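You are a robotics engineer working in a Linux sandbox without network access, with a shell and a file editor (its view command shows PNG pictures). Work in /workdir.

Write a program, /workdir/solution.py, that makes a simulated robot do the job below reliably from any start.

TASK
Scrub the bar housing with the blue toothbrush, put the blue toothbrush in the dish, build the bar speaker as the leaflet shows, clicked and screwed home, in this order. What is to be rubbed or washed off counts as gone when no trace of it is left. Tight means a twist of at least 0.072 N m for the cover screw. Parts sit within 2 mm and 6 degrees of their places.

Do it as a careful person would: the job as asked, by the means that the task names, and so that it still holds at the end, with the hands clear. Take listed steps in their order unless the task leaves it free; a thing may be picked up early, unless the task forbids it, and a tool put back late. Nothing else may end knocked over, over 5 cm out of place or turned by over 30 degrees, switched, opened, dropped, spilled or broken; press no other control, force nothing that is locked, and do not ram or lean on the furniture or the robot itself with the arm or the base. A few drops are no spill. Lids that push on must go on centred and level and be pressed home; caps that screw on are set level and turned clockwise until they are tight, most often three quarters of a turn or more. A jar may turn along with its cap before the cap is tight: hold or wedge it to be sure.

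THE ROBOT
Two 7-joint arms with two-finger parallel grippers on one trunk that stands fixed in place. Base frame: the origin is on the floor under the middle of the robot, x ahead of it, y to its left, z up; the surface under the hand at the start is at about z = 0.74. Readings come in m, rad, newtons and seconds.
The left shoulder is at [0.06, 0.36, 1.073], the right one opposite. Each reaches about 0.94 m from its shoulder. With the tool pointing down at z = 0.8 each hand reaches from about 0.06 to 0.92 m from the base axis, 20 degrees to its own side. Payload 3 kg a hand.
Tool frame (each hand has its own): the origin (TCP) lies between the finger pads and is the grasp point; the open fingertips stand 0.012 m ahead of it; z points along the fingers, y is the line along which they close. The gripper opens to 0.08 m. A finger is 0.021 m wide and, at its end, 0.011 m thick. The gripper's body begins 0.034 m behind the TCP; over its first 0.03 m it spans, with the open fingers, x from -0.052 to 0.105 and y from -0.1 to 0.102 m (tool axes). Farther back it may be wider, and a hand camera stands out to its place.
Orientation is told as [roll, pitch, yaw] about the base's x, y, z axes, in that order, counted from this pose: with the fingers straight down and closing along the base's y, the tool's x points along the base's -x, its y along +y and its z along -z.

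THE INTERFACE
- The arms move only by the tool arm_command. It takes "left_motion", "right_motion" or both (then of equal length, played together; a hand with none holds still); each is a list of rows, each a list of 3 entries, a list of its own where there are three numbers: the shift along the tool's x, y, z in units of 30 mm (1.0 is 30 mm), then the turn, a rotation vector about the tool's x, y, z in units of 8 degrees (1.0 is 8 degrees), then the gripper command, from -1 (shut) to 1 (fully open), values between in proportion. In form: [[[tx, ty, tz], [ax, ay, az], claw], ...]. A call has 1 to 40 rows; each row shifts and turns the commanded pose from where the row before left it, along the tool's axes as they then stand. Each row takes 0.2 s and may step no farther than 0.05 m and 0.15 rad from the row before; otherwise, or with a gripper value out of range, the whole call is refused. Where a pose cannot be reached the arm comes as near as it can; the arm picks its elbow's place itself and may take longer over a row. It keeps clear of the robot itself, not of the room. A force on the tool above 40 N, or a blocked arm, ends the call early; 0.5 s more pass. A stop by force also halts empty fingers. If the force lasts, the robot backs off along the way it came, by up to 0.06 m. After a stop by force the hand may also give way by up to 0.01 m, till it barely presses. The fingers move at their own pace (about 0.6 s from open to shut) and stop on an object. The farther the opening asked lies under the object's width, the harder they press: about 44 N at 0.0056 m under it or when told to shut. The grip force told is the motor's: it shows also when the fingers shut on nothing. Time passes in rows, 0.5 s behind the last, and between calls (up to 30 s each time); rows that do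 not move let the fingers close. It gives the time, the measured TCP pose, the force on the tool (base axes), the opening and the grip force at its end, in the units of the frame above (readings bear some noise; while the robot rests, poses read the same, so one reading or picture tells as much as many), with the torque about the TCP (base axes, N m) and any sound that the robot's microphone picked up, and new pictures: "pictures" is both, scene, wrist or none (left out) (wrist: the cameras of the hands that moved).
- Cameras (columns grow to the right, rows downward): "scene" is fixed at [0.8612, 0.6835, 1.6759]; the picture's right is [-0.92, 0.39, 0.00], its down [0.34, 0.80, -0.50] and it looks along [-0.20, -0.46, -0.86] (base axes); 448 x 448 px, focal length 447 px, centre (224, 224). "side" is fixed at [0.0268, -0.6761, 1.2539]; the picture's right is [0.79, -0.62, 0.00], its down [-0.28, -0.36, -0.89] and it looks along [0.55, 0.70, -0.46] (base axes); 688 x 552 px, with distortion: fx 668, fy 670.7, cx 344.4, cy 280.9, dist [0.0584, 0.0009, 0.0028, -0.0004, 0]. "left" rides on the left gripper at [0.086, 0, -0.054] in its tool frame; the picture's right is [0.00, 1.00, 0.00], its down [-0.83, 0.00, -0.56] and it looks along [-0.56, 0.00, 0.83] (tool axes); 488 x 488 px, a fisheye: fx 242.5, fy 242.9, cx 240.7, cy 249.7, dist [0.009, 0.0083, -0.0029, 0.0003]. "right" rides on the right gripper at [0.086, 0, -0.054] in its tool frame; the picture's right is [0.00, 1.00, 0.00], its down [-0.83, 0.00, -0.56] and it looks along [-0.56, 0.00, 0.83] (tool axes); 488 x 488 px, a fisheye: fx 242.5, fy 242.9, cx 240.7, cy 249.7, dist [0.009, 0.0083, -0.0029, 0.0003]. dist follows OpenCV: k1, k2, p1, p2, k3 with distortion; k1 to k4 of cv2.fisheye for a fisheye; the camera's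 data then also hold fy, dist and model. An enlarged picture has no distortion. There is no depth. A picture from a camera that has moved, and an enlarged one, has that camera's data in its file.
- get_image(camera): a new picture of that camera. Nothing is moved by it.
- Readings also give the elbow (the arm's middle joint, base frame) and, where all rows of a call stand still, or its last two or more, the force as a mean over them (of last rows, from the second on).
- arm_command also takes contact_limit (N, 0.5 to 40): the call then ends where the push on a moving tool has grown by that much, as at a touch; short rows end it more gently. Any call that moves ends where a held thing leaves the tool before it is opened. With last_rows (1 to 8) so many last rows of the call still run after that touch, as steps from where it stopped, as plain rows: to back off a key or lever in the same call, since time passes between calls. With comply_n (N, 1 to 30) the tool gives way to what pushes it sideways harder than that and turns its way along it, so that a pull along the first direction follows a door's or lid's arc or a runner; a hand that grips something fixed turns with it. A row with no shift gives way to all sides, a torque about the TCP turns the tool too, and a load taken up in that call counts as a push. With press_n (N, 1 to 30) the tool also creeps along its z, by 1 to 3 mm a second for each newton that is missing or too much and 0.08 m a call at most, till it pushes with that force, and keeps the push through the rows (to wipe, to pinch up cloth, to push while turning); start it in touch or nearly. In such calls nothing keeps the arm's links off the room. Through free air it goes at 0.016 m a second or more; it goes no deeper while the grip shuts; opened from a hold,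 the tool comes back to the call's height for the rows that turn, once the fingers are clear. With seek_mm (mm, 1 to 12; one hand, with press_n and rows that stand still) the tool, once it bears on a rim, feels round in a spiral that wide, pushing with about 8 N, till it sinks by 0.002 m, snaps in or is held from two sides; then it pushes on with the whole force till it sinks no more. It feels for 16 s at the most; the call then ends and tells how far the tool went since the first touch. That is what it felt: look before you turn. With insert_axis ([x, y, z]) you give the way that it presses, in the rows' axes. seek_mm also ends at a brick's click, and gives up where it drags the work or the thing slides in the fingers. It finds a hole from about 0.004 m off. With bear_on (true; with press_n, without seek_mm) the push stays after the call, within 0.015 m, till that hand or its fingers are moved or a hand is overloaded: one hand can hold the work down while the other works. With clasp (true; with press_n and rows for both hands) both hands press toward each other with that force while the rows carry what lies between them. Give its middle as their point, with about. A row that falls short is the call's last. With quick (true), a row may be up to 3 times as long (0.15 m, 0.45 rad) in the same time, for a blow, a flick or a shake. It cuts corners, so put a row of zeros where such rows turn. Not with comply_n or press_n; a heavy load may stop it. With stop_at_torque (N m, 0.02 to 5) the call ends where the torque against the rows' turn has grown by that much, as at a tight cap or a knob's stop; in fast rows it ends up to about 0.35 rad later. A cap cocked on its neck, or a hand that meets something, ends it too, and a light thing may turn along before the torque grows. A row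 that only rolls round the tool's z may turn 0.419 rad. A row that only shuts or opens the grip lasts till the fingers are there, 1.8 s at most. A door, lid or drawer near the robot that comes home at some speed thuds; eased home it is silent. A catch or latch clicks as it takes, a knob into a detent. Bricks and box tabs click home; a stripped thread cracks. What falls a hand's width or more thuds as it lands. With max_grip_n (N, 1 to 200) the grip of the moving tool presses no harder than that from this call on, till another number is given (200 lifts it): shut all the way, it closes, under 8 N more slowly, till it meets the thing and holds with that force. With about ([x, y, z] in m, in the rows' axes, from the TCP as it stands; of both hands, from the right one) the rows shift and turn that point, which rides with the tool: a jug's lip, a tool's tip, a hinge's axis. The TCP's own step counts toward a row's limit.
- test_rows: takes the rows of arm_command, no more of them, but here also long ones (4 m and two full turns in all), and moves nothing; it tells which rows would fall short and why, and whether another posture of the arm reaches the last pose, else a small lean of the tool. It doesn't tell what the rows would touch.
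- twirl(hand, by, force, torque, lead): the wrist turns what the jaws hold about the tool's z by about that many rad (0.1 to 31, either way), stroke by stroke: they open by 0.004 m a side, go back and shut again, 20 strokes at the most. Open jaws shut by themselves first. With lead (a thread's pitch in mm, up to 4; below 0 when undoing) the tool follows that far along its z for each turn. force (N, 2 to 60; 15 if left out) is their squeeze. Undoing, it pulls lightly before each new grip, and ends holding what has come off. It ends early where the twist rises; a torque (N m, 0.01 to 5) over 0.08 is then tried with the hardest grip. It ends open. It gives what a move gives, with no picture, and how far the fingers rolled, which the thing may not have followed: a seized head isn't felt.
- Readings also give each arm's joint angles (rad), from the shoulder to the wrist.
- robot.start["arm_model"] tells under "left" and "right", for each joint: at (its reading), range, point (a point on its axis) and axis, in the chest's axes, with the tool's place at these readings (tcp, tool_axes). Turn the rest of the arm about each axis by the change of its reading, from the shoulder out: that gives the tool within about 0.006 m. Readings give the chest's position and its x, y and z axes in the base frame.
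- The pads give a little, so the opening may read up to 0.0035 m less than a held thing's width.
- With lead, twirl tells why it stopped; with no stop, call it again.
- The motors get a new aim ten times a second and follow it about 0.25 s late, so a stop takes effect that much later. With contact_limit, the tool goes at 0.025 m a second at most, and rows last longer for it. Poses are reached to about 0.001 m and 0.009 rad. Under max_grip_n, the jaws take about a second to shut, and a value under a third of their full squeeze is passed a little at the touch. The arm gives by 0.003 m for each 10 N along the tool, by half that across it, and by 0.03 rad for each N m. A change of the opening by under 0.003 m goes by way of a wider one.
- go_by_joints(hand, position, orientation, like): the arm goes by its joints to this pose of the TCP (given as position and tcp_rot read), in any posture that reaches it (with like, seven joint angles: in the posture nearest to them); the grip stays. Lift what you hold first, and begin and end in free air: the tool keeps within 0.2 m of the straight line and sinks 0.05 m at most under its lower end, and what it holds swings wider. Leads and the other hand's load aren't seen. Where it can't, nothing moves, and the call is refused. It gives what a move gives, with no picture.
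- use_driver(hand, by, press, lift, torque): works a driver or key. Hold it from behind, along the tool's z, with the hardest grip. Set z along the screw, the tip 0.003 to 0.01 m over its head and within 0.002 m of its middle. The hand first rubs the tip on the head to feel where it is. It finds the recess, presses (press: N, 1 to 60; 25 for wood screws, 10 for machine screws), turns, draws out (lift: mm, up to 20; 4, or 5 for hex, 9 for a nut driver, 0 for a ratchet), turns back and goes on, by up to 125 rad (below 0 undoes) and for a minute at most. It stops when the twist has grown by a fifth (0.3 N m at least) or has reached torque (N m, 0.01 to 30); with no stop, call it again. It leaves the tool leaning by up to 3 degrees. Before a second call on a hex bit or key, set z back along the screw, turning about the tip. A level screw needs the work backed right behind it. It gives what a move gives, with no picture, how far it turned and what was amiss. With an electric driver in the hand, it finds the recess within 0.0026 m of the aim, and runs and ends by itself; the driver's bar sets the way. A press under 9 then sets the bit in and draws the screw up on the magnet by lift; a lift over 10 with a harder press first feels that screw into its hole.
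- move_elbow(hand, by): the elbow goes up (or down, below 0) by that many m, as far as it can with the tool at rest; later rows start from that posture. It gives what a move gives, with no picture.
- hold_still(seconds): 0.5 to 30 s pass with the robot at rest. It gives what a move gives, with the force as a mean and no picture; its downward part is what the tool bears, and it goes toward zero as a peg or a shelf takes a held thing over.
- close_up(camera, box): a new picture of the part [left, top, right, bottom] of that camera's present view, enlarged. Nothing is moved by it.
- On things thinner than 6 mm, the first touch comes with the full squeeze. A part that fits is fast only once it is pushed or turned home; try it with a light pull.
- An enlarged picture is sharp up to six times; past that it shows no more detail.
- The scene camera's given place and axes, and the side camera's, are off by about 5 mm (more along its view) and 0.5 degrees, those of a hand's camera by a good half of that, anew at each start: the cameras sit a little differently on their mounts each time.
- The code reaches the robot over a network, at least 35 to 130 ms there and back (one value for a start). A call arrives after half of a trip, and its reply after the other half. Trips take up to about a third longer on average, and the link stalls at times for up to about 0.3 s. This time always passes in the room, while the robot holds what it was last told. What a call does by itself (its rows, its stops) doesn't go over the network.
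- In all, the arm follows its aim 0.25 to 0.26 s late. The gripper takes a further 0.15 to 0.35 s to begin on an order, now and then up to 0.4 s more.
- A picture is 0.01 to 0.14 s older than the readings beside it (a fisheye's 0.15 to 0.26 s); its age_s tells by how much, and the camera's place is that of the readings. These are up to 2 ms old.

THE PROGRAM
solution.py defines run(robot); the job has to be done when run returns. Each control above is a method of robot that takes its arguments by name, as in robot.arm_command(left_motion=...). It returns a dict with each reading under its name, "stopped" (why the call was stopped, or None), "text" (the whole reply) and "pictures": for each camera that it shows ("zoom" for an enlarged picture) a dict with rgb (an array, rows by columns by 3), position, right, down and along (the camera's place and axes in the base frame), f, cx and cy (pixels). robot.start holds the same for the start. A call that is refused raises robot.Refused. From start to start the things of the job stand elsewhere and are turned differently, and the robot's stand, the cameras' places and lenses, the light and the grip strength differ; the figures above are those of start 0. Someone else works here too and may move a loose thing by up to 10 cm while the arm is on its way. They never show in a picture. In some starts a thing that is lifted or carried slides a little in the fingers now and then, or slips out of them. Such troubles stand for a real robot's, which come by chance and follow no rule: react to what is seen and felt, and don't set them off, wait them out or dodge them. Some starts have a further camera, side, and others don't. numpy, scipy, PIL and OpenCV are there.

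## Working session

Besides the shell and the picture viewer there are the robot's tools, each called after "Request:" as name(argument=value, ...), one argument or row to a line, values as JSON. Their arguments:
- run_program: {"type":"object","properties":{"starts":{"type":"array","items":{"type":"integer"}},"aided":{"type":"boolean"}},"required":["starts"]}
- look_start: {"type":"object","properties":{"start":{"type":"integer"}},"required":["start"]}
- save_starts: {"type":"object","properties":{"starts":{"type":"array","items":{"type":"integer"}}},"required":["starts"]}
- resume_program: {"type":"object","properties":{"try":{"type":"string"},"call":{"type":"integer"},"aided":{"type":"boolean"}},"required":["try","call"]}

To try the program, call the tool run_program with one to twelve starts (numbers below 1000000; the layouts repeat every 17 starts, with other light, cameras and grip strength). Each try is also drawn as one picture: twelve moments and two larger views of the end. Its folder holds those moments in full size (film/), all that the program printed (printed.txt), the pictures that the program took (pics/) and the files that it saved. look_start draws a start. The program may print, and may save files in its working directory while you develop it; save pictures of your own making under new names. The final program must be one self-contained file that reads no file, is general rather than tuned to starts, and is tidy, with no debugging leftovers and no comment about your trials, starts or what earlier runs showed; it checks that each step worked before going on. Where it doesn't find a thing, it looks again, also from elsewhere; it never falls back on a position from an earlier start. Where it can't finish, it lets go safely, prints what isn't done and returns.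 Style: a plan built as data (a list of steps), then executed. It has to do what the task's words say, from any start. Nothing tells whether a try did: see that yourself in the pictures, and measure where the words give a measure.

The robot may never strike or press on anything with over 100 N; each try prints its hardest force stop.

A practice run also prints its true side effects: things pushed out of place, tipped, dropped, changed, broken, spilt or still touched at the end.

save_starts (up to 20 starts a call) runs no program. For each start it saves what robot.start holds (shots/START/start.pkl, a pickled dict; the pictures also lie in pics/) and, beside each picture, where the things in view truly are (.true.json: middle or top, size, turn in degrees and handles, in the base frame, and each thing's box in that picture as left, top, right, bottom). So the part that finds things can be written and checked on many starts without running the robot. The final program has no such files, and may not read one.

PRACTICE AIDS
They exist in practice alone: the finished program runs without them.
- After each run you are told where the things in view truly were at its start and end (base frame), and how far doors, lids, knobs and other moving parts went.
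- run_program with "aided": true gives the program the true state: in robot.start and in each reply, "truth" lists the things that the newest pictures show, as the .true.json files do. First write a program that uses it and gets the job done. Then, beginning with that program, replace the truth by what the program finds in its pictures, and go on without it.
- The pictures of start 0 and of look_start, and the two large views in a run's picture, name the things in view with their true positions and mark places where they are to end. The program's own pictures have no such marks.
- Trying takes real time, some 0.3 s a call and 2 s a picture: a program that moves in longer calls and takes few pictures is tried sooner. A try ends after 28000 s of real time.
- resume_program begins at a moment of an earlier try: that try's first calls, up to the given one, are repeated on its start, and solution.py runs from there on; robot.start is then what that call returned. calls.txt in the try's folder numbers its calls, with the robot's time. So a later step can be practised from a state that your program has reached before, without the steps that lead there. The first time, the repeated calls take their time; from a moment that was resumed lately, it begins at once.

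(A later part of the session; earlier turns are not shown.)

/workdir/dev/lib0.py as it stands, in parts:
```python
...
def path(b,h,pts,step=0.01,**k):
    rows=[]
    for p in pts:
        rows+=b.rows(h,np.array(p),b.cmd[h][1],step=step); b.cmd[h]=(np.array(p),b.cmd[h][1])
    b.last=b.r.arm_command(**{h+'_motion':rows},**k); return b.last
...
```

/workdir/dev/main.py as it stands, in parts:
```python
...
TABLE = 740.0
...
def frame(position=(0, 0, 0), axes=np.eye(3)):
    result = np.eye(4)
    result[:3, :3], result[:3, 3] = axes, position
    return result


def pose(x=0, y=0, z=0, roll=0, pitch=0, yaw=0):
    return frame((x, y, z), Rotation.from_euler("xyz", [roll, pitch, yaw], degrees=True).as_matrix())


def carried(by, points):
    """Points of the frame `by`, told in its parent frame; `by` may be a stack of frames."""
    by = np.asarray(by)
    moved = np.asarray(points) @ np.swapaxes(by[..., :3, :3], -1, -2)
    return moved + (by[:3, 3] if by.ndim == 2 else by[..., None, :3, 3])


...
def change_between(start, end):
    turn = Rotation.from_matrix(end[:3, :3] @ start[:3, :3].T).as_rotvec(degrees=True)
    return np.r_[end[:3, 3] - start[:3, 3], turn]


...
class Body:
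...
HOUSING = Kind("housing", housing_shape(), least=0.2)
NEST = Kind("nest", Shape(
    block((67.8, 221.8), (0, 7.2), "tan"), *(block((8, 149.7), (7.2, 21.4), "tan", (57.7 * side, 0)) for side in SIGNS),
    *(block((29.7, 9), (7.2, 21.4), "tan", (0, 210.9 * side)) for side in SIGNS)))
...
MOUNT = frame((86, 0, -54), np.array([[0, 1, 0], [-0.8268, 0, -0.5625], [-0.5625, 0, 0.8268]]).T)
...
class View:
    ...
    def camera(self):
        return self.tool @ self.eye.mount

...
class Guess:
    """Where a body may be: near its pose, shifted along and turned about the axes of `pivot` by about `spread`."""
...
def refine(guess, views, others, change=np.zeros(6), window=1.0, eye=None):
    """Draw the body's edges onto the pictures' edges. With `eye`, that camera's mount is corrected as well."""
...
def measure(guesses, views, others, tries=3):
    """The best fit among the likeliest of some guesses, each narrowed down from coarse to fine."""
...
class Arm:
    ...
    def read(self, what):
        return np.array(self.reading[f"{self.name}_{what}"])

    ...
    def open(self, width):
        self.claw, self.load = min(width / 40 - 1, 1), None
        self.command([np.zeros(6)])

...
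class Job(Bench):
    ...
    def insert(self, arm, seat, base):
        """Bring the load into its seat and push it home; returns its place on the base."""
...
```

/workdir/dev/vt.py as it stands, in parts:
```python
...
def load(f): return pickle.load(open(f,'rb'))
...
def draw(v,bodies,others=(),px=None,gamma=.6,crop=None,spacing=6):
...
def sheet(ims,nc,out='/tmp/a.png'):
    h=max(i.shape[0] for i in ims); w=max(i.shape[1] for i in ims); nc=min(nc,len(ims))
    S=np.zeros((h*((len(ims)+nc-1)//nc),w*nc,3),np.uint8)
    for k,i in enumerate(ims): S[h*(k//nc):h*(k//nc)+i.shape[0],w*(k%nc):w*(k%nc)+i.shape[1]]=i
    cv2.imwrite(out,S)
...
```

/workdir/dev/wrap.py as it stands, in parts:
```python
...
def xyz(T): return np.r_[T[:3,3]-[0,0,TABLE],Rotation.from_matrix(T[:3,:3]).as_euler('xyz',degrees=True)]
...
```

```bash
cd /workdir; cat src/8_job.py; cat dev/wrap.py; cat dev/go; cat dev/lg
```

```text
# ---------------------------------------------------------------------------------------------------------------------
# The job

BRISTLES = np.array([0, -92, 0])  # the foremost tips, in the brush's frame
BRUSH_SLOPE = 37
STROKE = 7
SCREW_SET, SCREW_HOME = 2.3, -3.0  # the height of a screw's tip in the cover's frame
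DRIVER_LEANS = [(pose(), 0), *((pose(yaw=way) @ pose(roll=lean) @ pose(yaw=-way), 2 * lean)
                               for lean in (2, 4, 6) for way in range(0, 360, 45))]
IN_DISH = tuple((pose(0, y, z + 12, pitch=roll) @ pose(z=-12, yaw=turn), abs(y) / 10 + abs(roll) / 8 + z / 3 + turn / 90)
                for y, z, roll, turn in product((0, 16, -16), (2, 7, 13), (0, -12, -22, -32, 12), (0, 180)))


class Job(Bench):
    """The steps of the job. Each may be tried again after a setback, and goes on from the state that it finds."""

    def __init__(self, robot):
        super().__init__(robot)
        self.at_work = None  # the thing that the present step has begun with
        self.stain = None

    def holding(self, kind, goals):
        """The arm that holds a thing of this kind, which is picked up first if need be."""
        for arm in (self.left, self.right):
            if arm.load and arm.load.kind is kind:
                return arm
        if not (self.at_work and self.at_work.views):
            self.at_work = self.find(kind, self.at_work)
        return self.take(self.at_work, goals)

    def dirt(self, views, contrast):
        """The points of the housing's floor, in its frame, that are yellower than the rest by the contrast."""
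        housing = self.one(HOUSING)
        grid = around((0, 0), (40, 170), 1)
        points = grid.places(FLOOR + 0.2)
        bare = Relief([Body(HOUSING, pose())], grid, 0).under(points, 3) < FLOOR + 1
        bare &= np.hypot(points[..., 0], np.abs(points[..., 1]) - 118) > 28
        placed, stained = carried(housing.pose, points[bare]), np.zeros(grid.size, np.uint8)
        for view in views:
            shown = view.shows(placed, self.bodies)
            if shown.sum() > 300:
                tint = sample(blurred(view.tint, 2), view.project(placed)[0][:, None])[:, 0]
                yellow = tint[:, 0] - tint[:, 1]
                stained[bare] |= shown & (yellow > np.quantile(yellow[shown], 0.4) + contrast)
        return points[cv2.morphologyEx(stained, cv2.MORPH_OPEN, grid.disc(2)) > 0]

    def brush_pose(self, x, y, height):
        """The brush across the housing, head down, with its foremost bristles that high over this place."""
        return self.one(HOUSING).pose @ pose(x, y, FLOOR + height, BRUSH_SLOPE, 0, 90) @ frame(-BRISTLES)

    def rub(self, arm, x, y):
        """Rub to and fro over this place of the floor, a bout at a time, as the brush gives way in the fingers."""
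        for _ in range(2):
            self.travel(arm, self.brush_pose(x, y, 30) @ inv(arm.hold))
            view = arm.picture(carried(arm.load.pose, (0, -20, 12)), 130)
            self.check_hold(arm, view)
            self.refit(self.one(HOUSING), [view])
            tool = arm.line_up(self.brush_pose(x, y, 0) @ inv(arm.hold), carried(arm.hold, BRISTLES))
            if arm.feel_down(raised(tool, 6), 5) or not arm.feel_down(raised(tool, -6), limit=2):
                raise Setback("the bristles do not find the floor")
            along = STROKE * self.one(HOUSING).pose[:3, 0]
            arm.press(2, [frame(along * way) @ arm.aim for way in (1, -1) * 9 + (0,)], STROKE + 0.1, rest=0)
            arm.rise(20)

    def scrub(self):
        housing = self.one(HOUSING)
        if self.stain is None:
            self.stain = self.dirt(housing.views, 0.15)
        if not len(self.stain):
            self.stain = self.dirt([self.look(self.left, housing.middle + (0, y, 0), 200, lean=30) for y in (-90, 90)], 0.1)
        if not len(self.stain):
            raise Setback("no dirt is to be seen in the housing")
        y, dirt = np.median(self.stain[:, 1]), self.stain
        arm = self.holding(BRUSH, Goals(self.brush_pose(0, y, 0)[None], np.zeros(1)))
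        for _ in range(4):
            for x in np.unique(np.clip(np.round(dirt[:, 0] / 20), -1, 1)) * 19:
                self.rub(arm, x, y)
            views = []
            for side in SIGNS:
                self.travel(arm, self.brush_pose(100, y + 55 * side, 70) @ inv(arm.hold))
                views.append(arm.picture(carried(housing.pose, (0, y, FLOOR)), 110))
            dirt = self.dirt(views, 0.06)
            dirt = dirt[norm(dirt[:, None] - self.stain, axis=2).min(1) < 2]
            if not len(dirt):
                return
        raise Setback("some dirt is left")

    def lay_in_dish(self):
        seat = Seat(BRUSH, DISH, (0, 0, 4), leeway=IN_DISH)
        arm = self.holding(BRUSH, seat.goals(self.one(DISH)))
        dish = self.find(DISH)
        goal = self.hover(arm, seat, dish)
        arm.feel_down(goal @ inv(arm.hold), 4, 2)
        self.let_go(arm)

    def hover(self, arm, seat, base):
        """Hold the load just over its seat and measure both; returns the pose that it is to have."""
        goal = inv(base.pose) @ self.best_goal(arm, seat.goals(base))
        tool = base.pose @ goal @ inv(arm.hold)
        self.travel(arm, raised(tool, self.lack(arm, tool, 6, 6)))
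        view = arm.picture(arm.load.pose[:3, 3], np.clip(2 * arm.load.shape.radius + 50, 90, 150))
        self.check_hold(arm, view)
        if not self.refit(base, [view]) and base.kind is DISH:
            raise Setback("the dish is no longer where it was seen")
        return base.pose @ goal

    def insert(self, arm, seat, base):
        """Bring the load into its seat and push it home; returns its place on the base."""
        for _ in range(3):
            goal = self.hover(arm, seat, base)
            tool, arm.clicked = arm.line_up(goal @ inv(arm.hold), arm.hold[:3, 3]), False
            if not arm.feel_down(raised(tool, max(self.lack(arm, tool, 1.5, 2), 2)), 3):
                arm.feel_down(raised(tool, -3 - seat.drop))
            for effort in range(4):
                down = (arm.load.pose - goal)[2, 3] < 1.2
                if arm.clicked or (down and not seat.clicks and (effort or not seat.push)):
                    return inv(base.pose) @ raised(goal, -seat.drop)
                if not seat.push or effort == 3:
                    break
                arm.press(seat.push + 4 * effort * down, **({"seek_mm": 3} if effort and not down else {}))
            arm.ease()
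            arm.rise(10)
        raise Setback(f"the {seat.kind.name} does not go home")

    def sits(self, arm, part, base, place, play):
        """Look whether the part is at this place of the base, and note where it is."""
        part.pose = base.pose @ place
        views = self.examine(arm, part)
        self.refit(base, views)
        part.pose, round_ = base.pose @ place, part.kind.turns == 24
        tilt = min(40 / part.shape.radius, 1)
        guesses = [Guess(part, (1.2, 1.2, 0.5, tilt, tilt, 0 if round_ else 1.5)),
                   Guess(part, (4, 4, 4, 6 * tilt, 6 * tilt, 0 if round_ else 5), odds=0.8)]
        fit = measure(guesses, views, self.without(part, arm.load))
        miss, high = change_between(part.pose, fit.body.pose), (fit.body.corners - part.corners)[:, 2].max()
        if fit.good:
            part.pose, part.views = fit.body.pose, tuple(views[::-1])
        return fit.good and norm(miss[:2]) < play and high < 1.8 and norm(miss[3:]) < 5.5

    def mount(self, seat):
        base = self.one(seat.base)
        arm = self.holding(seat.kind, seat.goals(base))
        part = arm.load
        try:
            place = self.insert(arm, seat, base)
        except Setback:
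            if arm.load:
                self.put_back(arm)
            raise
        self.let_go(arm)
        seen = self.sits(arm, part, base, place, seat.play)
        if not (arm.clicked if seat.clicks else seen):
            raise Setback(f"the {seat.kind.name} does not sit in its place")
        self.mounted.append(part)

    def measure_housing(self):
        housing = self.one(HOUSING)
        if not self.refit(housing, self.examine(self.left, housing), (1.5, 1.5, 0, 0, 0, 0.5)):
            raise Setback("the housing is no longer where it was seen")

    def take_driver(self):
        tool, stand = self.one(ELECTRIC_DRIVER), self.one(TOOL_BLOCK)
        tool.views = [self.look(self.right, tool.pose[:3, 3] + UP * 150, 230, yaw=yaw, lean=30) for yaw in (-60, 30)]
        self.refit(stand, tool.views, (2, 2, 0, 0, 0, 1))
        fit = measure([Guess(replace(tool, pose=stand.pose @ pose(0, 42, 6, yaw=yaw)), (0.7, 0.7, 0.5, 1.5, 1.5, 8),
                             stand.pose @ pose(0, 42, 6)) for yaw in (0, 90, 180, 270)], tool.views, self.without(tool))
        if not fit.good:
            raise Setback("the electric driver is not in its block")
        tool.pose = fit.body.pose
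        self.take(tool, Goals(tool.pose[None], np.zeros(1)))

    def tighten(self, place):
        if not self.right.load:
            self.take_driver()
        arm, cover = self.right, self.one(COVER)
        screw = min((body for body in self.mounted if body.kind is SCREW),
                    key=lambda body: norm(body.pose[:2, 3] - carried(cover.pose, (*place, 0))[:2]))
        seat = Seat(ELECTRIC_DRIVER, SCREW, (0, 0, 13.8), leeway=[(lean @ pose(yaw=yaw), cost) for lean, cost in DRIVER_LEANS
                                                                 for yaw in range(0, 360, 45)])
        goal = self.best_goal(arm, seat.goals(screw))
        self.travel(arm, raised(goal, 8) @ inv(arm.hold))
        view = arm.picture(goal[:3, 3], 70)
        self.check_hold(arm, view)
        self.refit(cover, [view])
        fit = measure([Guess(screw, (0.7, 0.7, 0.1, 2, 2, 0))], [view], self.without(screw))
        goal[:3, 3] = carried((fit.body if fit.good else screw).pose, seat.place)
        arm.follow([arm.line_up(raised(goal, 5) @ inv(arm.hold), arm.hold[:3, 3])], rest=1)
        arm.call("use_driver", hand=arm.name, by=125, press=10, lift=4)
        arm.aim = arm.tool
        arm.rise(15)
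        if not self.sits(arm, screw, cover, pose(*place, SCREW_HOME), 2):
            raise Setback("the screw is not home")

    def return_driver(self):
        seat = Seat(ELECTRIC_DRIVER, TOOL_BLOCK, (0, 42, 6))
        self.insert(self.right, seat, self.one(TOOL_BLOCK))
        self.let_go(self.right)

    def hands_clear(self):
        self.park(self.left)
        self.park(self.right)


def mounting(kind, base, *places, **how):
    return [(f"fit the {kind.name}", Job.mount, Seat(kind, base, place, **how)) for place in places]


PLAN = [
    ("look around", Job.look_around),
    ("scrub the housing", Job.scrub),
    ("put the toothbrush in the dish", Job.lay_in_dish),
    *mounting(BATTERY, HOUSING, (0, 56, FLOOR)),
    *mounting(GASKET, HOUSING, (0, 118, FLOOR), (0, -118, FLOOR), push=0, drop=11.5, play=1.7),
    *mounting(BOARD, HOUSING, (0, 0, 25.6)),
    *mounting(DRIVER, HOUSING, (0, 118, 17.7), (0, -118, 17.7), play=1.7),
    *mounting(PLUG, BOARD, (11, -8, 3), push=12, clicks=True),
    *mounting(CLAMP, HOUSING, (0, 118, 30.8), (0, -118, 30.8), push=6, clicks=True),
    *mounting(TUBE, HOUSING, (0, 181, FLOOR), (0, -181, FLOOR), push=10),
    ("measure the housing", Job.measure_housing),
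    *mounting(COVER, HOUSING, (0, 0, 30.7), push=6),
    *mounting(FOOT, COVER, (0, 181, 22.3), (0, -181, 22.3), push=10, clicks=True),
    *mounting(SCREW, COVER, *((*place, SCREW_SET) for place in SCREW_PLACES), push=2),
    *(("tighten a cover screw", Job.tighten, place) for place in SCREW_PLACES),
    ("put the electric driver back", Job.return_driver),
    ("take the hands clear", Job.hands_clear),
]


def carry_out(job, name, action, *arguments):
    """Do one step of the plan, with further tries after setbacks; returns whether it is done."""
    job.at_work, job.shunned = None, []
    for _ in range(5):
        try:
            action(job, *arguments)
            return True
        except Setback as setback:
            print(f"{name}: {setback}")
    return False


def run(robot):
    job = Job(robot)
    for number, step in enumerate(PLAN):
        if not carry_out(job, *step):
            print("Not done:", "; ".join(name for name, *_ in PLAN[number:]))
            return
    print("The job is done.")
"""development wrapper: logs, saves views and fits, pickles the state at each step for resuming"""
import sys,os,time,pickle,glob,traceback
os.environ['OMP_NUM_THREADS']='1'; os.environ['OPENBLAS_NUM_THREADS']='1'
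sys.path.insert(0,'/workdir/dev')
import main
from main import *
cv2.setNumThreads(1)
np.set_printoptions(precision=1,suppress=True,linewidth=200)
KINDS={k.name:k for k in vars(main).values() if isinstance(k,Kind)}
def kind_named(n): return KINDS[n]
Kind.__reduce__=lambda k:(kind_named,(k.name,))
def _vs(v):
    d={k:x for k,x in v.__dict__.items() if k not in('tint','slopes','maps','rgb')}; d['rgb']=v.rgb.astype(np.uint8); return d
def _vset(v,d): v.__dict__.update(d); v.rgb=v.rgb.astype(np.float32); v.maps={}
View.__getstate__=_vs; View.__setstate__=_vset
Arm.__getstate__=lambda a:{k:x for k,x in a.__dict__.items() if k not in('robot','reading')}
def xyz(T): return np.r_[T[:3,3]-[0,0,TABLE],Rotation.from_matrix(T[:3,:3]).as_euler('xyz',degrees=True)]
class S: calls=0; t0=time.time(); sim=0; n=0; truth=None; f=None; depth=0; job=None
def log(*a):
    print('%4d %4.0f %4.0f'%(S.calls,S.sim,time.time()-S.t0),*a,file=S.f,flush=True)
class Spy:
    def __init__(s,r): s.r=r; s.start=r.start; s.Refused=r.Refused
    def __getattr__(s,n):
        def f(**k):
            S.calls+=1; x=getattr(s.r,n)(**k); S.sim=x.get('time_s',S.sim)
            if x.get('truth'): S.truth=x['truth']
            h=k.get('hand') or ('left' if 'left_motion' in k else 'right' if 'right_motion' in k else None)
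            extra=[l[:150] for l in x['text'].split('\n') if not l.startswith(('left_','right_','chest','time_s','stops so far')) and 'joints allow' not in l and 'changed by as much' not in l] if n!='close_up' else []
            if h: log('   .',n[:3],h[0],len(k.get(h+'_motion',[])),*['%s=%s'%(a[:5],b) for a,b in k.items() if a in('contact_limit','press_n','seek_mm')],np.array(x[h+'_position'])*1000-[0,0,740],np.degrees(x[h+'_tcp_rot']),'F',np.array(x[h+'_force']),'o%.1f'%(x[h+'_opening']*1000),'TOUCH' if 'as much' in (x['stopped'] or '') else '',*extra)
            elif extra: log('   .',n,*extra)
            return x
        return f
def patch(owner,name,after=None,before=None):
    old=getattr(owner,name)
    def new(*a,**k):
        if before: before(*a,**k)
        r=old(*a,**k)
        if after: after(r,*a,**k)
        return r
    setattr(owner,name,new)
def saved(v,arm,*a,**k):
    S.n+=1; v.name='v%03d'%S.n; v.truth=S.truth; pickle.dump(v,open('v/%s.pkl'%v.name,'wb')); log('  pic',v.name,arm.name)
def fitted(f,guesses,views,others,*a,**k):
    if S.depth: return
    names=[v.name for v in views]
    log('  fit',f.body.kind.name,xyz(f.body.pose),'d',change_between(guesses[0].body.pose,f.body.pose),'e%.2f c%.2f o%.2f n%d'%(f.edges,f.colour,f.odds,f.seen),'' if f.good else 'BAD',*names[-3:])
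    pickle.dump(([replace(g,body=replace(g.body,views=())) for g in guesses],names,[replace(b,views=()) for b in others],replace(f,body=replace(f.body,views=()))),open('v/f%04d_%s_%s.pkl'%(S.calls,names[-1] if names else '',f.body.kind.name.replace(' ','_')),'wb'))
def searching(*a,**k): S.depth+=1
def searched(fs,kind,views,area,others,*a,**k):
    S.depth-=1; log('  search',kind.name,*['| %s e%.2f c%.2f q%.2f'%(xyz(f.body.pose),f.edges,f.colour,f.quality) for f in fs[:6]],views[-1].name)
    if fs and len(views)==1: pickle.dump(([],[views[0].name],[replace(b,views=()) for b in others],replace(fs[0],body=replace(fs[0].body,views=()))),open('v/f%04d_%s_%s.pkl'%(S.calls,views[0].name,kind.name.replace(' ','_')),'wb'))
def grasped(g,arm,body,*a,**k):
    log('  grasp',body.kind.name,arm.name,*(['none'] if g is None else [xyz(raised(g.grip@DOWN,TABLE)),'open %.0f cost %.1f'%(g.opening,g.cost)]))
def truth_line(job):
    T={}
    for t in S.truth or []: T.setdefault(t['name'],[]).append(t)
    if 'bar housing' not in T: return
    h=T['bar housing'][0]; H=pose(h['centre'][0]*1000,h['centre'][1]*1000,TABLE,yaw=h['yaw']+90); out=[]
    for n,ts in T.items():
        for t in ts:
            if 'centre' in t and n!='bar housing':
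                p=carried(inv(H),np.array(t['centre'])*1000)
                if abs(p[0])<48 and abs(p[1])<200 and n.split()[-1][:4] in job_name(): out.append('%s %s yaw %.0f tilt %s'%(n,p.round(0),t['yaw']+90,t['tilt']))
    if out: log('  truth',*out)
def job_name(): return S.step
def install():
    os.makedirs('v',exist_ok=True); S.f=open('log.txt','w')
    patch(Arm,'picture',saved); patch(main,'measure',fitted); patch(main,'search',searched,searching); patch(main,'best_grasp',grasped)
    patch(Bench,'calibrate',lambda r,b,arm:log('  calib',arm.name,np.round(change_between(np.eye(4),inv(MOUNT)@arm.eye.mount),2).tolist(),xyz(b.mounted[0].pose)))
    patch(Job,'dirt',lambda r,*a:log('  dirt',len(r),*([r.min(0),r.max(0)] if len(r) else [])))
    patch(Job,'sits',lambda r,j,arm,part,base,place,play:log('  sits',r,change_between(base.pose@place,part.pose),'clicked',arm.clicked))
    patch(Setback,'__init__',lambda r,e,*a:log('SETBACK',*a))
def run(robot,state=None,first=0,last=999,steps=None,go_on=False):
    install(); spy=Spy(robot)
    if state:
        job,first,S.calls,S.n=pickle.load(open(state,'rb')); r=spy.hold_still(seconds=.5)
        for a in (job.left,job.right): a.robot,a.reading=spy,r; a.aim=a.tool
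        for f in glob.glob(os.path.dirname(state)+'/v/v*.pkl'):
            if int(f[-7:-4])<=S.n: os.symlink(os.path.realpath(f),'v/'+os.path.basename(f))
    else: job=Job(spy)
    S.job=job
    for number,step in enumerate(PLAN):
        if number<first or number>last or (steps and number not in steps): continue
        pickle.dump((job,number,S.calls,S.n),open('s%02d.pkl'%number,'wb')); log('STEP',number,step[0])
        S.step=step[0]
        try: ok=carry_out(job,*step); truth_line(job)
        except Exception: log(traceback.format_exc()); print(traceback.format_exc()[-600:]); ok=False
        if not ok:
            print('FAILED at',number,step[0])
            if job.left.load or job.right.load or number==0 or not go_on: break
    else: pickle.dump((job,min(last+1,number+1),S.calls,S.n),open('s%02d.pkl'%min(last+1,number+1),'wb'))
    print('calls',S.calls,'sim',S.sim,'real %.0f'%(time.time()-S.t0))
#!/bin/bash
# go "wrap.run arguments": writes the dev stub ; go RUN STEP "more args": resume stub, prints try and call
bash /workdir/dev/build.sh
if [ $# -ge 2 ]; then d=$(ls -d /workdir/runs/$1*); f=$d/s$(printf %02d $2).pkl; a="state='$f',$3"
python3 -c "
import sys; sys.path.insert(0,'/workdir/dev'); import wrap,pickle; print('$(basename $d)','call',pickle.load(open('$f','rb'))[2])"
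else a="$1"; python3 -c "import sys; sys.path.insert(0,'/workdir/dev'); import wrap"; fi
printf "import sys; sys.path.insert(0,'/workdir/dev')\nimport wrap\ndef run(robot): wrap.run(robot,$a)\n" > /workdir/solution.py
#!/bin/bash
# lg RUN [from-step [to-step]] : log without the move lines ; lgm with
f=$(ls -d /workdir/runs/$1*)/log.txt
awk -v a=${2:-0} -v b=${3:-99} '/ STEP /{s=$5} s>=a && s<=b' $f | grep -v "   \. " | grep -v "  pic " | cut -c1-${W:-210}
```

```bash
cd /workdir; grep -H "calib" runs/0*/log.txt | cut -c1-200; cat dev/vt.py | head -80; cat dev/lay.py; cat /tmp/t1.py; ls /tmp/lay
```

```text
runs/037_start0/log.txt:  80  153  166   calib right [0.5, -2.18, 2.99, -0.06, 0.03, 0.06] [515.   69.9  -0.7   0.   -0.    0. ]
runs/037_start0/log.txt:  93  181  192   calib left [-0.22, 0.43, -1.06, -0.1, -0.18, 0.13] [514.7  70.   -0.6   0.   -0.1  -0.1]
runs/038_start0/log.txt:  48   95  105   calib right [0.62, -1.87, 2.22, -0.06, 0.04, 0.11] [515.1  69.9  -0.    0.   -0.   -0.1]
runs/038_start0/log.txt:  61  123  132   calib left [-0.43, 0.97, -1.42, -0.07, -0.14, 0.16] [515.   70.   -0.    0.   -0.   -0.1]
runs/041_start0/log.txt:  48   99  110   calib right [0.76, -1.69, 2.39, 0.02, 0.02, 0.1] [515.2  70.   -0.    0.   -0.   -0. ]
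runs/041_start0/log.txt:  61  129  141   calib left [-0.25, 0.82, -1.47, -0.13, -0.12, 0.08] [515.1  70.   -0.    0.   -0.    0. ]
runs/045_start22/log.txt:  48   94   97   calib right [-0.01, 1.22, -3.67, -0.11, -0.07, -0.01] [515.1  69.9   0.   -0.    0.   -0.1]
runs/045_start22/log.txt:  61  122  124   calib left [1.17, -0.86, 1.7, 0.2, 0.03, -0.25] [515.1  69.8   0.   -0.    0.   -0. ]
runs/045_start25/log.txt:  51   90  101   calib right [-0.7, 6.56, -1.55, 1.94, -0.07, 0.15] [414.7  68.8   0.   -0.    0.   -0.2]
runs/045_start25/log.txt:  64  118  130   calib left [1.61, 1.16, 6.04, -0.18, -0.15, 0.22] [414.7  70.1   0.   -0.    0.   -0. ]
runs/045_start28/log.txt:  48   96  100   calib right [-2.18, -0.89, -4.35, -0.03, 0.41, 0.24] [614.8  19.7   0.   -0.    0.    0. ]
runs/045_start28/log.txt:  61  126  128   calib left [-0.85, -1.61, 6.29, 0.09, 0.15, 0.32] [614.9  19.8   0.   -0.    0.   -0. ]
"""vision tools for development"""
import sys,glob,pickle,time; sys.path.insert(0,'/workdir/dev')
from main import *
import main
from scipy.optimize import least_squares
np.set_printoptions(precision=2,suppress=True,linewidth=170)
def load(f): return pickle.load(open(f,'rb'))
CAL={'left':([-0.4,1,-1.2],[-2.1,-1.4,-0.5],[0.71,0.76,0.04]),'right':([0.9,-0.6,2.1],[1.7,0.9,-2.1],[1.78,-0.53,0.38])}
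def camera_of(p):
    u,_,v=np.linalg.svd(np.array([p['right'],p['down'],p['along']]).T); return frame(p['position']*1000,u@v)
def old(f,hand=None,cal=True,opening=80,mat=None):
    """a view from an earlier experiment on start 0"""
    p=load(f if f.endswith('.pkl') else '/workdir/runs/%s_start0/%s.pkl'%tuple(f.split('/')))
    hand=hand or p.get('hand') or ('left' if 'left' in f else 'right'); C=camera_of(p); m=MOUNT
    if cal:
        t,r,b=map(np.array,CAL[hand]); C=frame(b)@C; m=MOUNT@nudged(np.eye(4),np.r_[t,np.degrees(r/1000)]); p['cx']+=.5; p['cy']+=.5
    if 'open' in p: opening=p['open'][hand]*1000
    v=View(p,Eye(m,np.float32([-.2,.12,4.9]) if mat is None else mat),C@inv(MOUNT),opening); v.name=f[-14:]; v.raw=p
    return v
def draw(v,bodies,others=(),px=None,gamma=.6,crop=None,spacing=6):
    k=(px or 488)/488; o=np.zeros(2); im=v.rgb
    if crop:
        c,s=v.project(bodies[0].middle); h=crop*s; o=c-h; k=(px or 488)/2/h
    im=cv2.warpAffine(im,np.array([[k,0,-o[0]*k],[0,k,-o[1]*k]]),(px or 488,)*2,flags=cv2.INTER_CUBIC)
    im=(255*(np.clip(im[...,::-1],0,255)/255.)**gamma).astype(np.uint8).copy()
    for n,b in enumerate(bodies):
        P=v.outline(b,[*others,*[x for x in bodies if x is not b]],spacing/k)[0]
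        if len(P):
            for u in (v.project(carried(b.pose,P))[0]-o)*k: cv2.circle(im,tuple((u*16).astype(int)),12,[(0,255,0),(255,0,255),(0,255,255)][n%3],-1,cv2.LINE_AA,4)
    cv2.putText(im,getattr(v,'name',''),(2,12),0,0.45,(0,255,255)); return im
def sheet(ims,nc,out='/tmp/a.png'):
    h=max(i.shape[0] for i in ims); w=max(i.shape[1] for i in ims); nc=min(nc,len(ims))
    S=np.zeros((h*((len(ims)+nc-1)//nc),w*nc,3),np.uint8)
    for k,i in enumerate(ims): S[h*(k//nc):h*(k//nc)+i.shape[0],w*(k%nc):w*(k%nc)+i.shape[1]]=i
    cv2.imwrite(out,S)
def xyz(T): return np.r_[T[:3,3]-[0,0,TABLE],Rotation.from_matrix(T[:3,:3]).as_euler('xyz',degrees=True)]
def dims(make,d,groups,free=None,win=1.0,spread=(2,2,.01,.01,.01,2),sig=1.5):
    """fit dimensions d (dict) of the shape make(**d); groups = [(pose, views[, spread])]"""
    d=dict(d); d0=dict(d); free=free or list(d); groups=[list(g) for g in groups]
    for share in (1,1,.7,.5,.35,.3):
        S=make(**d); K=Kind('x',S); rows=[]; J=[]
        alts=[make(**{**d,k:d[k]+.02}) for k in free]
        def pts(shape,idx):
            e=np.vstack([s.edges for s in shape.solids]+shape.lines); return e
        # move samples with the nearest corner of the base shape
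        def nodes(s): return np.vstack([np.array(x.src) for x in s.solids]+[l[:,:2].reshape(-1,3) for l in s.lines])
        N0=nodes(S); D=[(nodes(a)-N0)/.02 for a in alts]
        E=np.vstack([s.edges for s in S.solids]+S.lines); cnt=np.ceil(norm(E[:,1]-E[:,0],axis=1)/1.2).astype(int); ei=np.repeat(np.arange(len(E)),cnt)
        own=np.concatenate([[i]*len(s.edges) for i,s in enumerate(S.solids)]+[[len(S.solids)+i]*len(l) for i,l in enumerate(S.lines)])
        nown=np.concatenate([[i]*len(s.src) for i,s in enumerate(S.solids)]+[[len(S.solids)+i]*2*len(l) for i,l in enumerate(S.lines)])
        from scipy.spatial import cKDTree
        tr=cKDTree(np.c_[N0,nown*1e3]); ia=tr.query(np.c_[E[:,0],own*1e3])[1]; ib=tr.query(np.c_[E[:,1],own*1e3])[1]; ts=cKDTree(S.edges[0])
        for gi,g in enumerate(groups):
            b=Body(K,g[0])
            for v in g[1]:
                P,Dd,L=v.outline(b,[])
                if not len(P): continue
                j,m,s,L,bl=edge_equations(v,b,frame(b.middle),P,Dd,L,win*share)
                e=ei[ts.query(P)[1]]; t=(norm(P-E[e,0],axis=1)/norm(E[e,1]-E[e,0],axis=1))[:,None]
                jd=np.stack([(((1-t)*x[ia[e]]+t*x[ib[e]])@b.pose[:3,:3].T*j[:,:3]).sum(1) for x in D],1)
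                jj=np.zeros((len(P),6*len(groups))); jj[:,6*gi:6*gi+6]=j[:,:6]; rows.append((np.c_[jd,jj],m,s,L,bl))
        J,m,s,L,bl=map(np.concatenate,zip(*rows)); sp=np.r_[[sig]*len(free),np.concatenate([g[2] if len(g)>2 else spread for g in groups])]; x=np.zeros(J.shape[1])
        for _ in range(6):
            w=s*L/40/bl**2/(1+((m-J@x)/np.maximum(bl,win*share/2))**2); A=(J.T*w)@J+np.diag(sp**-2.); x=np.linalg.solve(A,(J.T*w)@m)
        for k,dx in zip(free,x): d[k]+=dx
        for gi,g in enumerate(groups):
            c=frame(Body(K,g[0]).middle); g[0]=c@nudged(np.eye(4),x[len(free)+6*gi:][:6])@inv(c)@g[0]
    sd=np.sqrt(np.diag(inv(A)))
    print(', '.join('%s=%.2f(%.2f)'%(k,d[k],e) for k,e in zip(free,sd)),'| support %.2f'%((s*np.exp(-((m-J@x)/bl)**2/8))@L/L.sum()),*[xyz(g[0]) for g in groups])
    K=Kind('x',make(**d)); return [(Body(K,g[0]),g[1]) for g in groups]
_init=Solid.__init__
def _i(self,points,*a,**k): _init(self,points,*a,**k); self.src=np.array(points,float)
Solid.__init__=_i
def show(res,px=400,nc=4,**k): sheet([draw(v,[b],px=px,**k) for b,vs in res for v in vs],nc)
def survey(s):
    d=glob.glob(f'/workdir/runs/00[89]_start{s}')[0]; st=load(f'/workdir/shots/{s}/start.pkl'); vs=[]; truth=[]
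    eyes={h:Eye(MOUNT,mat_tint(st['pictures'][h]['rgb'])) for h in ('left','right')}
    for k in range(10):
        p=load(f'{d}/s{k}.pkl'); v=View(p,eyes['left' if k<6 else 'right'],camera_of(p)@inv(MOUNT),80); v.name=f'L{s} s{k}'; v.raw=p; vs.append(v)
        for t in p['truth'] or []:
"""lay.py : searches the old surveys of all layouts once, and keeps the bodies"""
import sys; sys.path.insert(0,'/workdir/dev')
import wrap; from wrap import *
import vt
class Fake:
    def __init__(s,n): s.start=pickle.load(open(f'/workdir/shots/{n}/start.pkl','rb'))
for s in map(int,sys.argv[1:]):
    t=time.time(); views,truth,H=vt.survey(s); job=Job(Fake(s))
    job.mounted=[Body(HOUSING,pose(*H[:2],TABLE))]; job.bodies=[Body(NEST,pose(*H[:2],TABLE)),*job.mounted]
    job.area=mat_area(views,H[:2]+WORK_AREA); job.note(TOOL_BLOCK,1,views); job.note(LEAFLET,1,views,H[:2]+BACKGROUND); job.note_drivers(views); job.ground=TABLE+LOW
    for kind,count in LOOSE:
        n=len(job.note(kind,count,views))
        if n<count: print(s,'missing',kind.name,count-n)
    for v in views: v.raw=None
    job.views=views
    pickle.dump((job,truth),open(f'/tmp/lay/{s}.pkl','wb')); print(s,'%.0fs'%(time.time()-t),flush=True)
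import sys; sys.path.insert(0,'/workdir/dev')
import wrap; from wrap import *
job,n,c,_=pickle.load(open('/workdir/runs/041_start0/s03.pkl','rb'))
H=job.one(HOUSING)
for name,act,seat in PLAN[3:21]:
    b=[x for x in job.without(*job.mounted) if x.kind is seat.kind][0]
    goals=seat.goals(job.one(seat.base)); t=time.time()
    site,gs=job.site_of(b), Site(job.without(b), goals.poses[0, :3, 3]); t1=time.time()-t
    for arm in job.arms_for(b.middle):
        g=best_grasp(arm,b,site,goals,gs)
        if g: break
    print(b.kind.name,xyz(b.pose),arm.name,*(['none'] if g is None else [xyz(raised(g.grip@DOWN,TABLE)),'open %.0f cost %.1f'%(g.opening,g.cost)]),'%.1f %.1fs'%(t1,time.time()-t))
    b.pose=raised(goals.poses[0],-seat.drop); job.mounted.append(b)
0.pkl
1.pkl
10.pkl
11.pkl
12.pkl
13.pkl
14.pkl
15.pkl
16.pkl
2.pkl
3.pkl
4.pkl
5.pkl
6.pkl
7.pkl
8.pkl
9.pkl
log.txt
```

```bash
cd /workdir; dev/lg 045_start25 0 0; cat dev/pv.py; cat dev/ed.py; du -sh runs; df -h . | tail -1
```

```text
   0    0    0 STEP 0 look around
   4    3    9   search housing in its nest | [413.8  68.3   0.   -0.    0.    2. ] e0.35 c0.78 q0.29 | [ 569.6 -145.4   -0.    -0.     0.     4.7] e0.21 c0.45 q0.10 v002
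   8   12   19   search housing in its nest | [411.   68.7   0.   -0.    0.    0.3] e0.42 c0.78 q0.35 v003
  39   63   71   search tool block | [ 622.8 -265.7   -0.     0.     0.1    0.1] e0.59 c0.74 q0.48 v013
  39   63   75   search leaflet | [754.   87.6   0.    0.    0.   -2.2] e0.62 c0.76 q0.52 v013
  51   90  101   calib right [-0.7, 6.56, -1.55, 1.94, -0.07, 0.15] [414.7  68.8   0.   -0.    0.   -0.2]
  64  118  130   calib left [1.61, 1.16, 6.04, -0.18, -0.15, 0.22] [414.7  70.1   0.   -0.    0.   -0. ]
  64  118  130   fit tool block [ 619.2 -264.6   -0.     0.     0.1    2.2] d [-3.6  1.1  0.   0.  -0.   2.1] e0.37 c0.90 o1.00 n1610  v011 v012 v013
  64  118  148   search cover | [569.1  51.    0.2  -0.2  -0.  179.9] e0.52 c0.82 q0.44 | [276.1  10.3  -0.    0.   -0.  171.6] e0.05 c0.45 q0.02 v013
  64  118  152   search dish | [674.8 -14.3  -0.    0.    0.   -0. ] e0.64 c0.98 q0.62 v013
  64  118  172   search main board | [ 420.  -444.     0.    -0.    -0.  -152.4] e0.82 c0.94 q0.79 v013
  64  118  183   search toothbrush | [659.8 229.8  10.   -0.1   0.1   0. ] e0.84 c0.94 q0.74 v013
  64  118  189   search battery | [ 346.1 -297.2   -0.     0.     0.    13.8] e0.59 c0.89 q0.55 v013
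  64  118  193   search bass tube | [437.8 506.   -0.    0.   -0.   -0. ] e0.71 c0.81 q0.62 | [709.9 287.9   0.    0.   -0.   -0. ] e0.73 c0.74 q0.55 v013
  64  118  222   search driver | [516.4 536.8   1.5   2.   -1.  131.9] e0.56 c0.82 q0.41 | [493.2 392.2  -1.   -0.8   1.1 -20.1] e0.60 c0.76 q0.23 | [378.2 461.2  13.3  -0.1   0.  102.6] e0.35 c0.38 q0.13 | [38
  64  118  227   search clamp | [595.6 439.3   0.    0.    0.  142.1] e0.75 c0.98 q0.74 | [319.9 490.4   2.    0.9  13.8   4.4] e0.80 c0.97 q0.69 v013
  64  118  230   search gasket | [379.7 461.1  10.7  -0.2   0.1  -0. ] e0.72 c0.81 q0.58 | [383.9 368.4  10.1   0.1  -0.1  -0. ] e0.66 c0.80 q0.48 v013
  64  118  236   search blue plug | [314.7 -66.2  -0.   -0.    0.   51.1] e0.53 c0.62 q0.36 | [842.2 483.8  10.5  -0.   -0.    4.8] e0.49 c0.84 q0.34 v013
  64  118  256   search rubber foot | [ 418.6 -279.6   -0.     0.    -0.    -0. ] e0.61 c0.83 q0.54 | [ 459.6 -162.4    9.    90.    -0.     1.1] e0.53 c0.79 q0.38 | [290.5  76.9  11.7  45.    0.   61. ] e0.37 
  64  118  264   search screw | [ 446.9 -355.9   -0.     0.    -0.    -0. ] e0.67 c0.93 q0.64 | [ 450.9 -328.1   -0.     0.     0.     0. ] e0.56 c0.85 q0.50 | [ 321.5 -176.3    0.     0.     0.     0. ] e0.53 
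"""pv.py RUN name... : views (vNNN) with all fits made on them"""
import sys; sys.path.insert(0,'/workdir/dev')
import wrap; from wrap import *
import vt
d=glob.glob('/workdir/runs/%s*'%sys.argv[1])[0]; ims=[]; px=int(os.environ.get('PX',480)); crop=float(os.environ.get('CROP',0)) or None
for n in sys.argv[2:]:
    n='v%03d'%int(n); v=pickle.load(open(f'{d}/v/{n}.pkl','rb'))
    fits=[pickle.load(open(f,'rb')) for f in sorted(glob.glob(f'{d}/v/f*_{n}_*.pkl'))] if not os.environ.get('RAW') else []
    if os.environ.get('K'): fits=[f for f in fits if os.environ['K'] in f[3].body.kind.name]
    ims.append(vt.draw(v,[f[3].body for f in fits],fits[-1][2] if len(fits)==1 else [],px=px,crop=crop if fits else None,spacing=int(os.environ.get('SP',8))))
vt.sheet(ims,int(os.environ.get('NC',4)))
def sub(f,a,b,n=1):
    import glob
    f=glob.glob('/workdir/src/%s*'%f)[0]; s=open(f).read(); assert s.count(a)==n,(f,a,s.count(a)); open(f,'w').write(s.replace(a,b))
1.9G	runs
/dev/vda        252G  3.5G   78G   5% /
```

```bash
cd /workdir; export OMP_NUM_THREADS=1; grep "pic " runs/045_start25/log.txt | head -24 | tail -12; cat > /tmp/c1.py <<'E'
import sys; sys.path.insert(0,'/workdir/dev')
import wrap; from wrap import *
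import vt
np.set_printoptions(precision=2)
def views(run,ns):
    vs=[pickle.load(open(glob.glob(f'/workdir/runs/{run}*')[0]+'/v/v%03d.pkl'%n,'rb')) for n in ns]
    e=vs[0].eye
    for v in vs: v.eye=e
    return vs,e
vs,e=views('045_start25',range(14,18))
for flip in (0,180):
  for st in [(411,68.7,.3),(415,70,0)]:
    e.mount=MOUNT; body=Body(HOUSING,pose(st[0],st[1],TABLE,yaw=st[2]+flip)); nest=Body(NEST,body.pose)
    for w in (3,1):
        f=refine(Guess(body,(3,3,0,0,0,1)),vs,[nest],window=w,eye=e); body=f.body
        print(flip,st,w,xyz(body.pose),change_between(np.eye(4),inv(MOUNT)@e.mount),'%.2f'%f.edges)
e.mount=MOUNT
vt.sheet([vt.draw(v,[Body(HOUSING,pose(415,70,TABLE))]) for v in vs],4)
E
python3 /tmp/c1.py
```

```text
  39   63   67   pic v013 right
  42   74   83   pic v014 right
  45   80   89   pic v015 right
  48   85   94   pic v016 right
  51   90   99   pic v017 right
  55  103  113   pic v018 left
  58  110  119   pic v019 left
  61  113  122   pic v020 left
  64  118  128   pic v021 left
  67  153  286   pic v022 left
  70  156  289   pic v023 left
  73  161  294   pic v024 left
0 (411, 68.7, 0.3) 3 [414.45  68.7   -0.     0.    -0.     0.01] [-0.63  4.68 -0.82  1.48 -0.01  0.03] 0.44
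0 (411, 68.7, 0.3) 1 [414.77  68.78  -0.    -0.    -0.    -0.15] [-0.78  6.46 -1.55  1.91 -0.04  0.15] 0.48
0 (415, 70, 0) 3 [414.82  68.77  -0.    -0.    -0.    -0.16] [-0.41  5.48 -1.66  1.6  -0.15  0.18] 0.47
0 (415, 70, 0) 1 [414.77  68.78  -0.    -0.    -0.    -0.15] [-0.69  6.59 -1.57  1.95 -0.07  0.15] 0.47
180 (411, 68.7, 0.3) 3 [ 414.46   68.66   -0.     -0.      0.   -179.99] [-0.86  4.52 -0.81  1.42  0.07  0.06] 0.41
180 (411, 68.7, 0.3) 1 [414.78  68.76  -0.     0.     0.   179.84] [-1.22  6.23 -1.55  1.84  0.1   0.19] 0.44
180 (415, 70, 0) 3 [414.86  68.69  -0.     0.     0.   179.83] [-0.73  5.37 -1.58  1.55 -0.05  0.22] 0.43
180 (415, 70, 0) 1 [414.77  68.76  -0.     0.     0.   179.84] [-1.16  6.37 -1.57  1.88  0.08  0.18] 0.44
```

View /tmp/a.png

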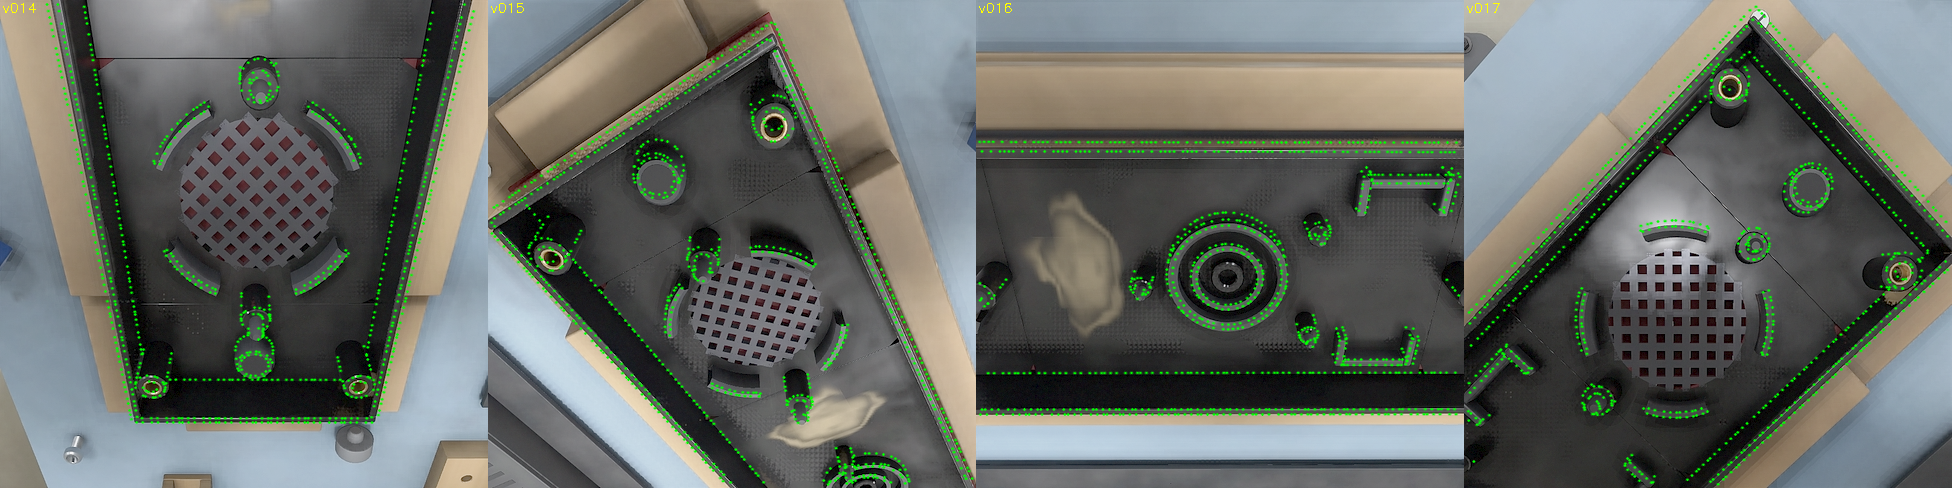

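```bash
cd /workdir; export OMP_NUM_THREADS=1; cat > /tmp/c2.py <<'E'
exec(open('/tmp/c1.py').read().split("vs,e=views")[0])
def cal(vs,e,body,flip):
    e.mount=MOUNT; body=replace(body,pose=body.pose@pose(yaw=flip)); nest=Body(NEST,body.pose)
    fits=[measure([Guess(body,(3,3,3,0,0,.5),frame(carried(v.camera,(0,0,180))))],[v],[nest]) for v in vs]
    A=[];b=[]
    for f,v in zip(fits,vs):
        p=carried(v.camera,(0,0,180)); d=carried(f.body.pose@inv(body.pose),p)-p
        print('   ',d,'%.2f'%f.edges)
        A.append(np.c_[np.eye(3)[:,:2],-v.camera[:3,:3]]); b.append(d)
    x=np.linalg.lstsq(np.vstack(A),np.concatenate(b),rcond=None)[0]; print('  lin',x,np.concatenate(b)-np.vstack(A)@x)
    e.mount=MOUNT@frame(x[2:]); body=replace(body,pose=frame((*x[:2],0))@body.pose)
    for w in (1.5,1):
        f=refine(Guess(body,(3,3,0,0,0,1)),vs,[nest],window=w,eye=e); body=f.body
        print(flip,w,xyz(body.pose),change_between(np.eye(4),inv(MOUNT)@e.mount),'%.2f'%f.edges)
for run,ns,st in [('045_start25',range(14,18),(411,68.7,.3)),('045_start25',range(18,22),(411,68.7,.3))]:
    vs,e=views(run,ns); t=time.time()
    cal(vs,e,Body(HOUSING,pose(st[0],st[1],TABLE,yaw=st[2])),0); print(time.time()-t)
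E
python3 /tmp/c2.py
```

```text
    [ 3.31 -1.24 -2.9 ] 0.64
    [ 4.39  3.53 -2.02] 0.62
    [3.1  0.4  0.88] 0.48
    [ 5.43  0.58 -3.57] 0.71
  lin [ 3.04  0.87 -0.36 -0.63 -2.55] [-0.08  0.01 -1.35  0.6   0.62 -0.49 -1.91 -0.84  2.61  1.39  0.2  -1.17]
0 1.5 [414.98  70.1   -0.     0.     0.     0.  ] [-0.58  0.44 -3.7   0.24  0.12  0.1 ] 0.64
0 1 [414.98  70.1   -0.     0.     0.     0.  ] [-0.6   0.62 -3.67  0.29  0.13  0.11] 0.64
1.0352373123168945
    [5.92 6.61 3.35] 0.62
    [ 1.69 -3.08  3.43] 0.69
    [-1.35  0.12  3.89] 0.65
    [0.05 2.25 5.82] 0.70
  lin [4.   1.45 1.52 1.96 6.1 ] [ 0.51 -0.31 -0.03  0.48  0.38  0.05 -0.23  0.19  0.04 -0.76 -0.26  0.16]
0 1.5 [414.67  70.1   -0.    -0.     0.    -0.01] [ 1.61  1.22  6.09 -0.16 -0.15  0.21] 0.65
0 1 [414.67  70.1   -0.    -0.     0.    -0.01] [ 1.63  1.17  6.08 -0.18 -0.15  0.21] 0.65
1.0510094165802002
```

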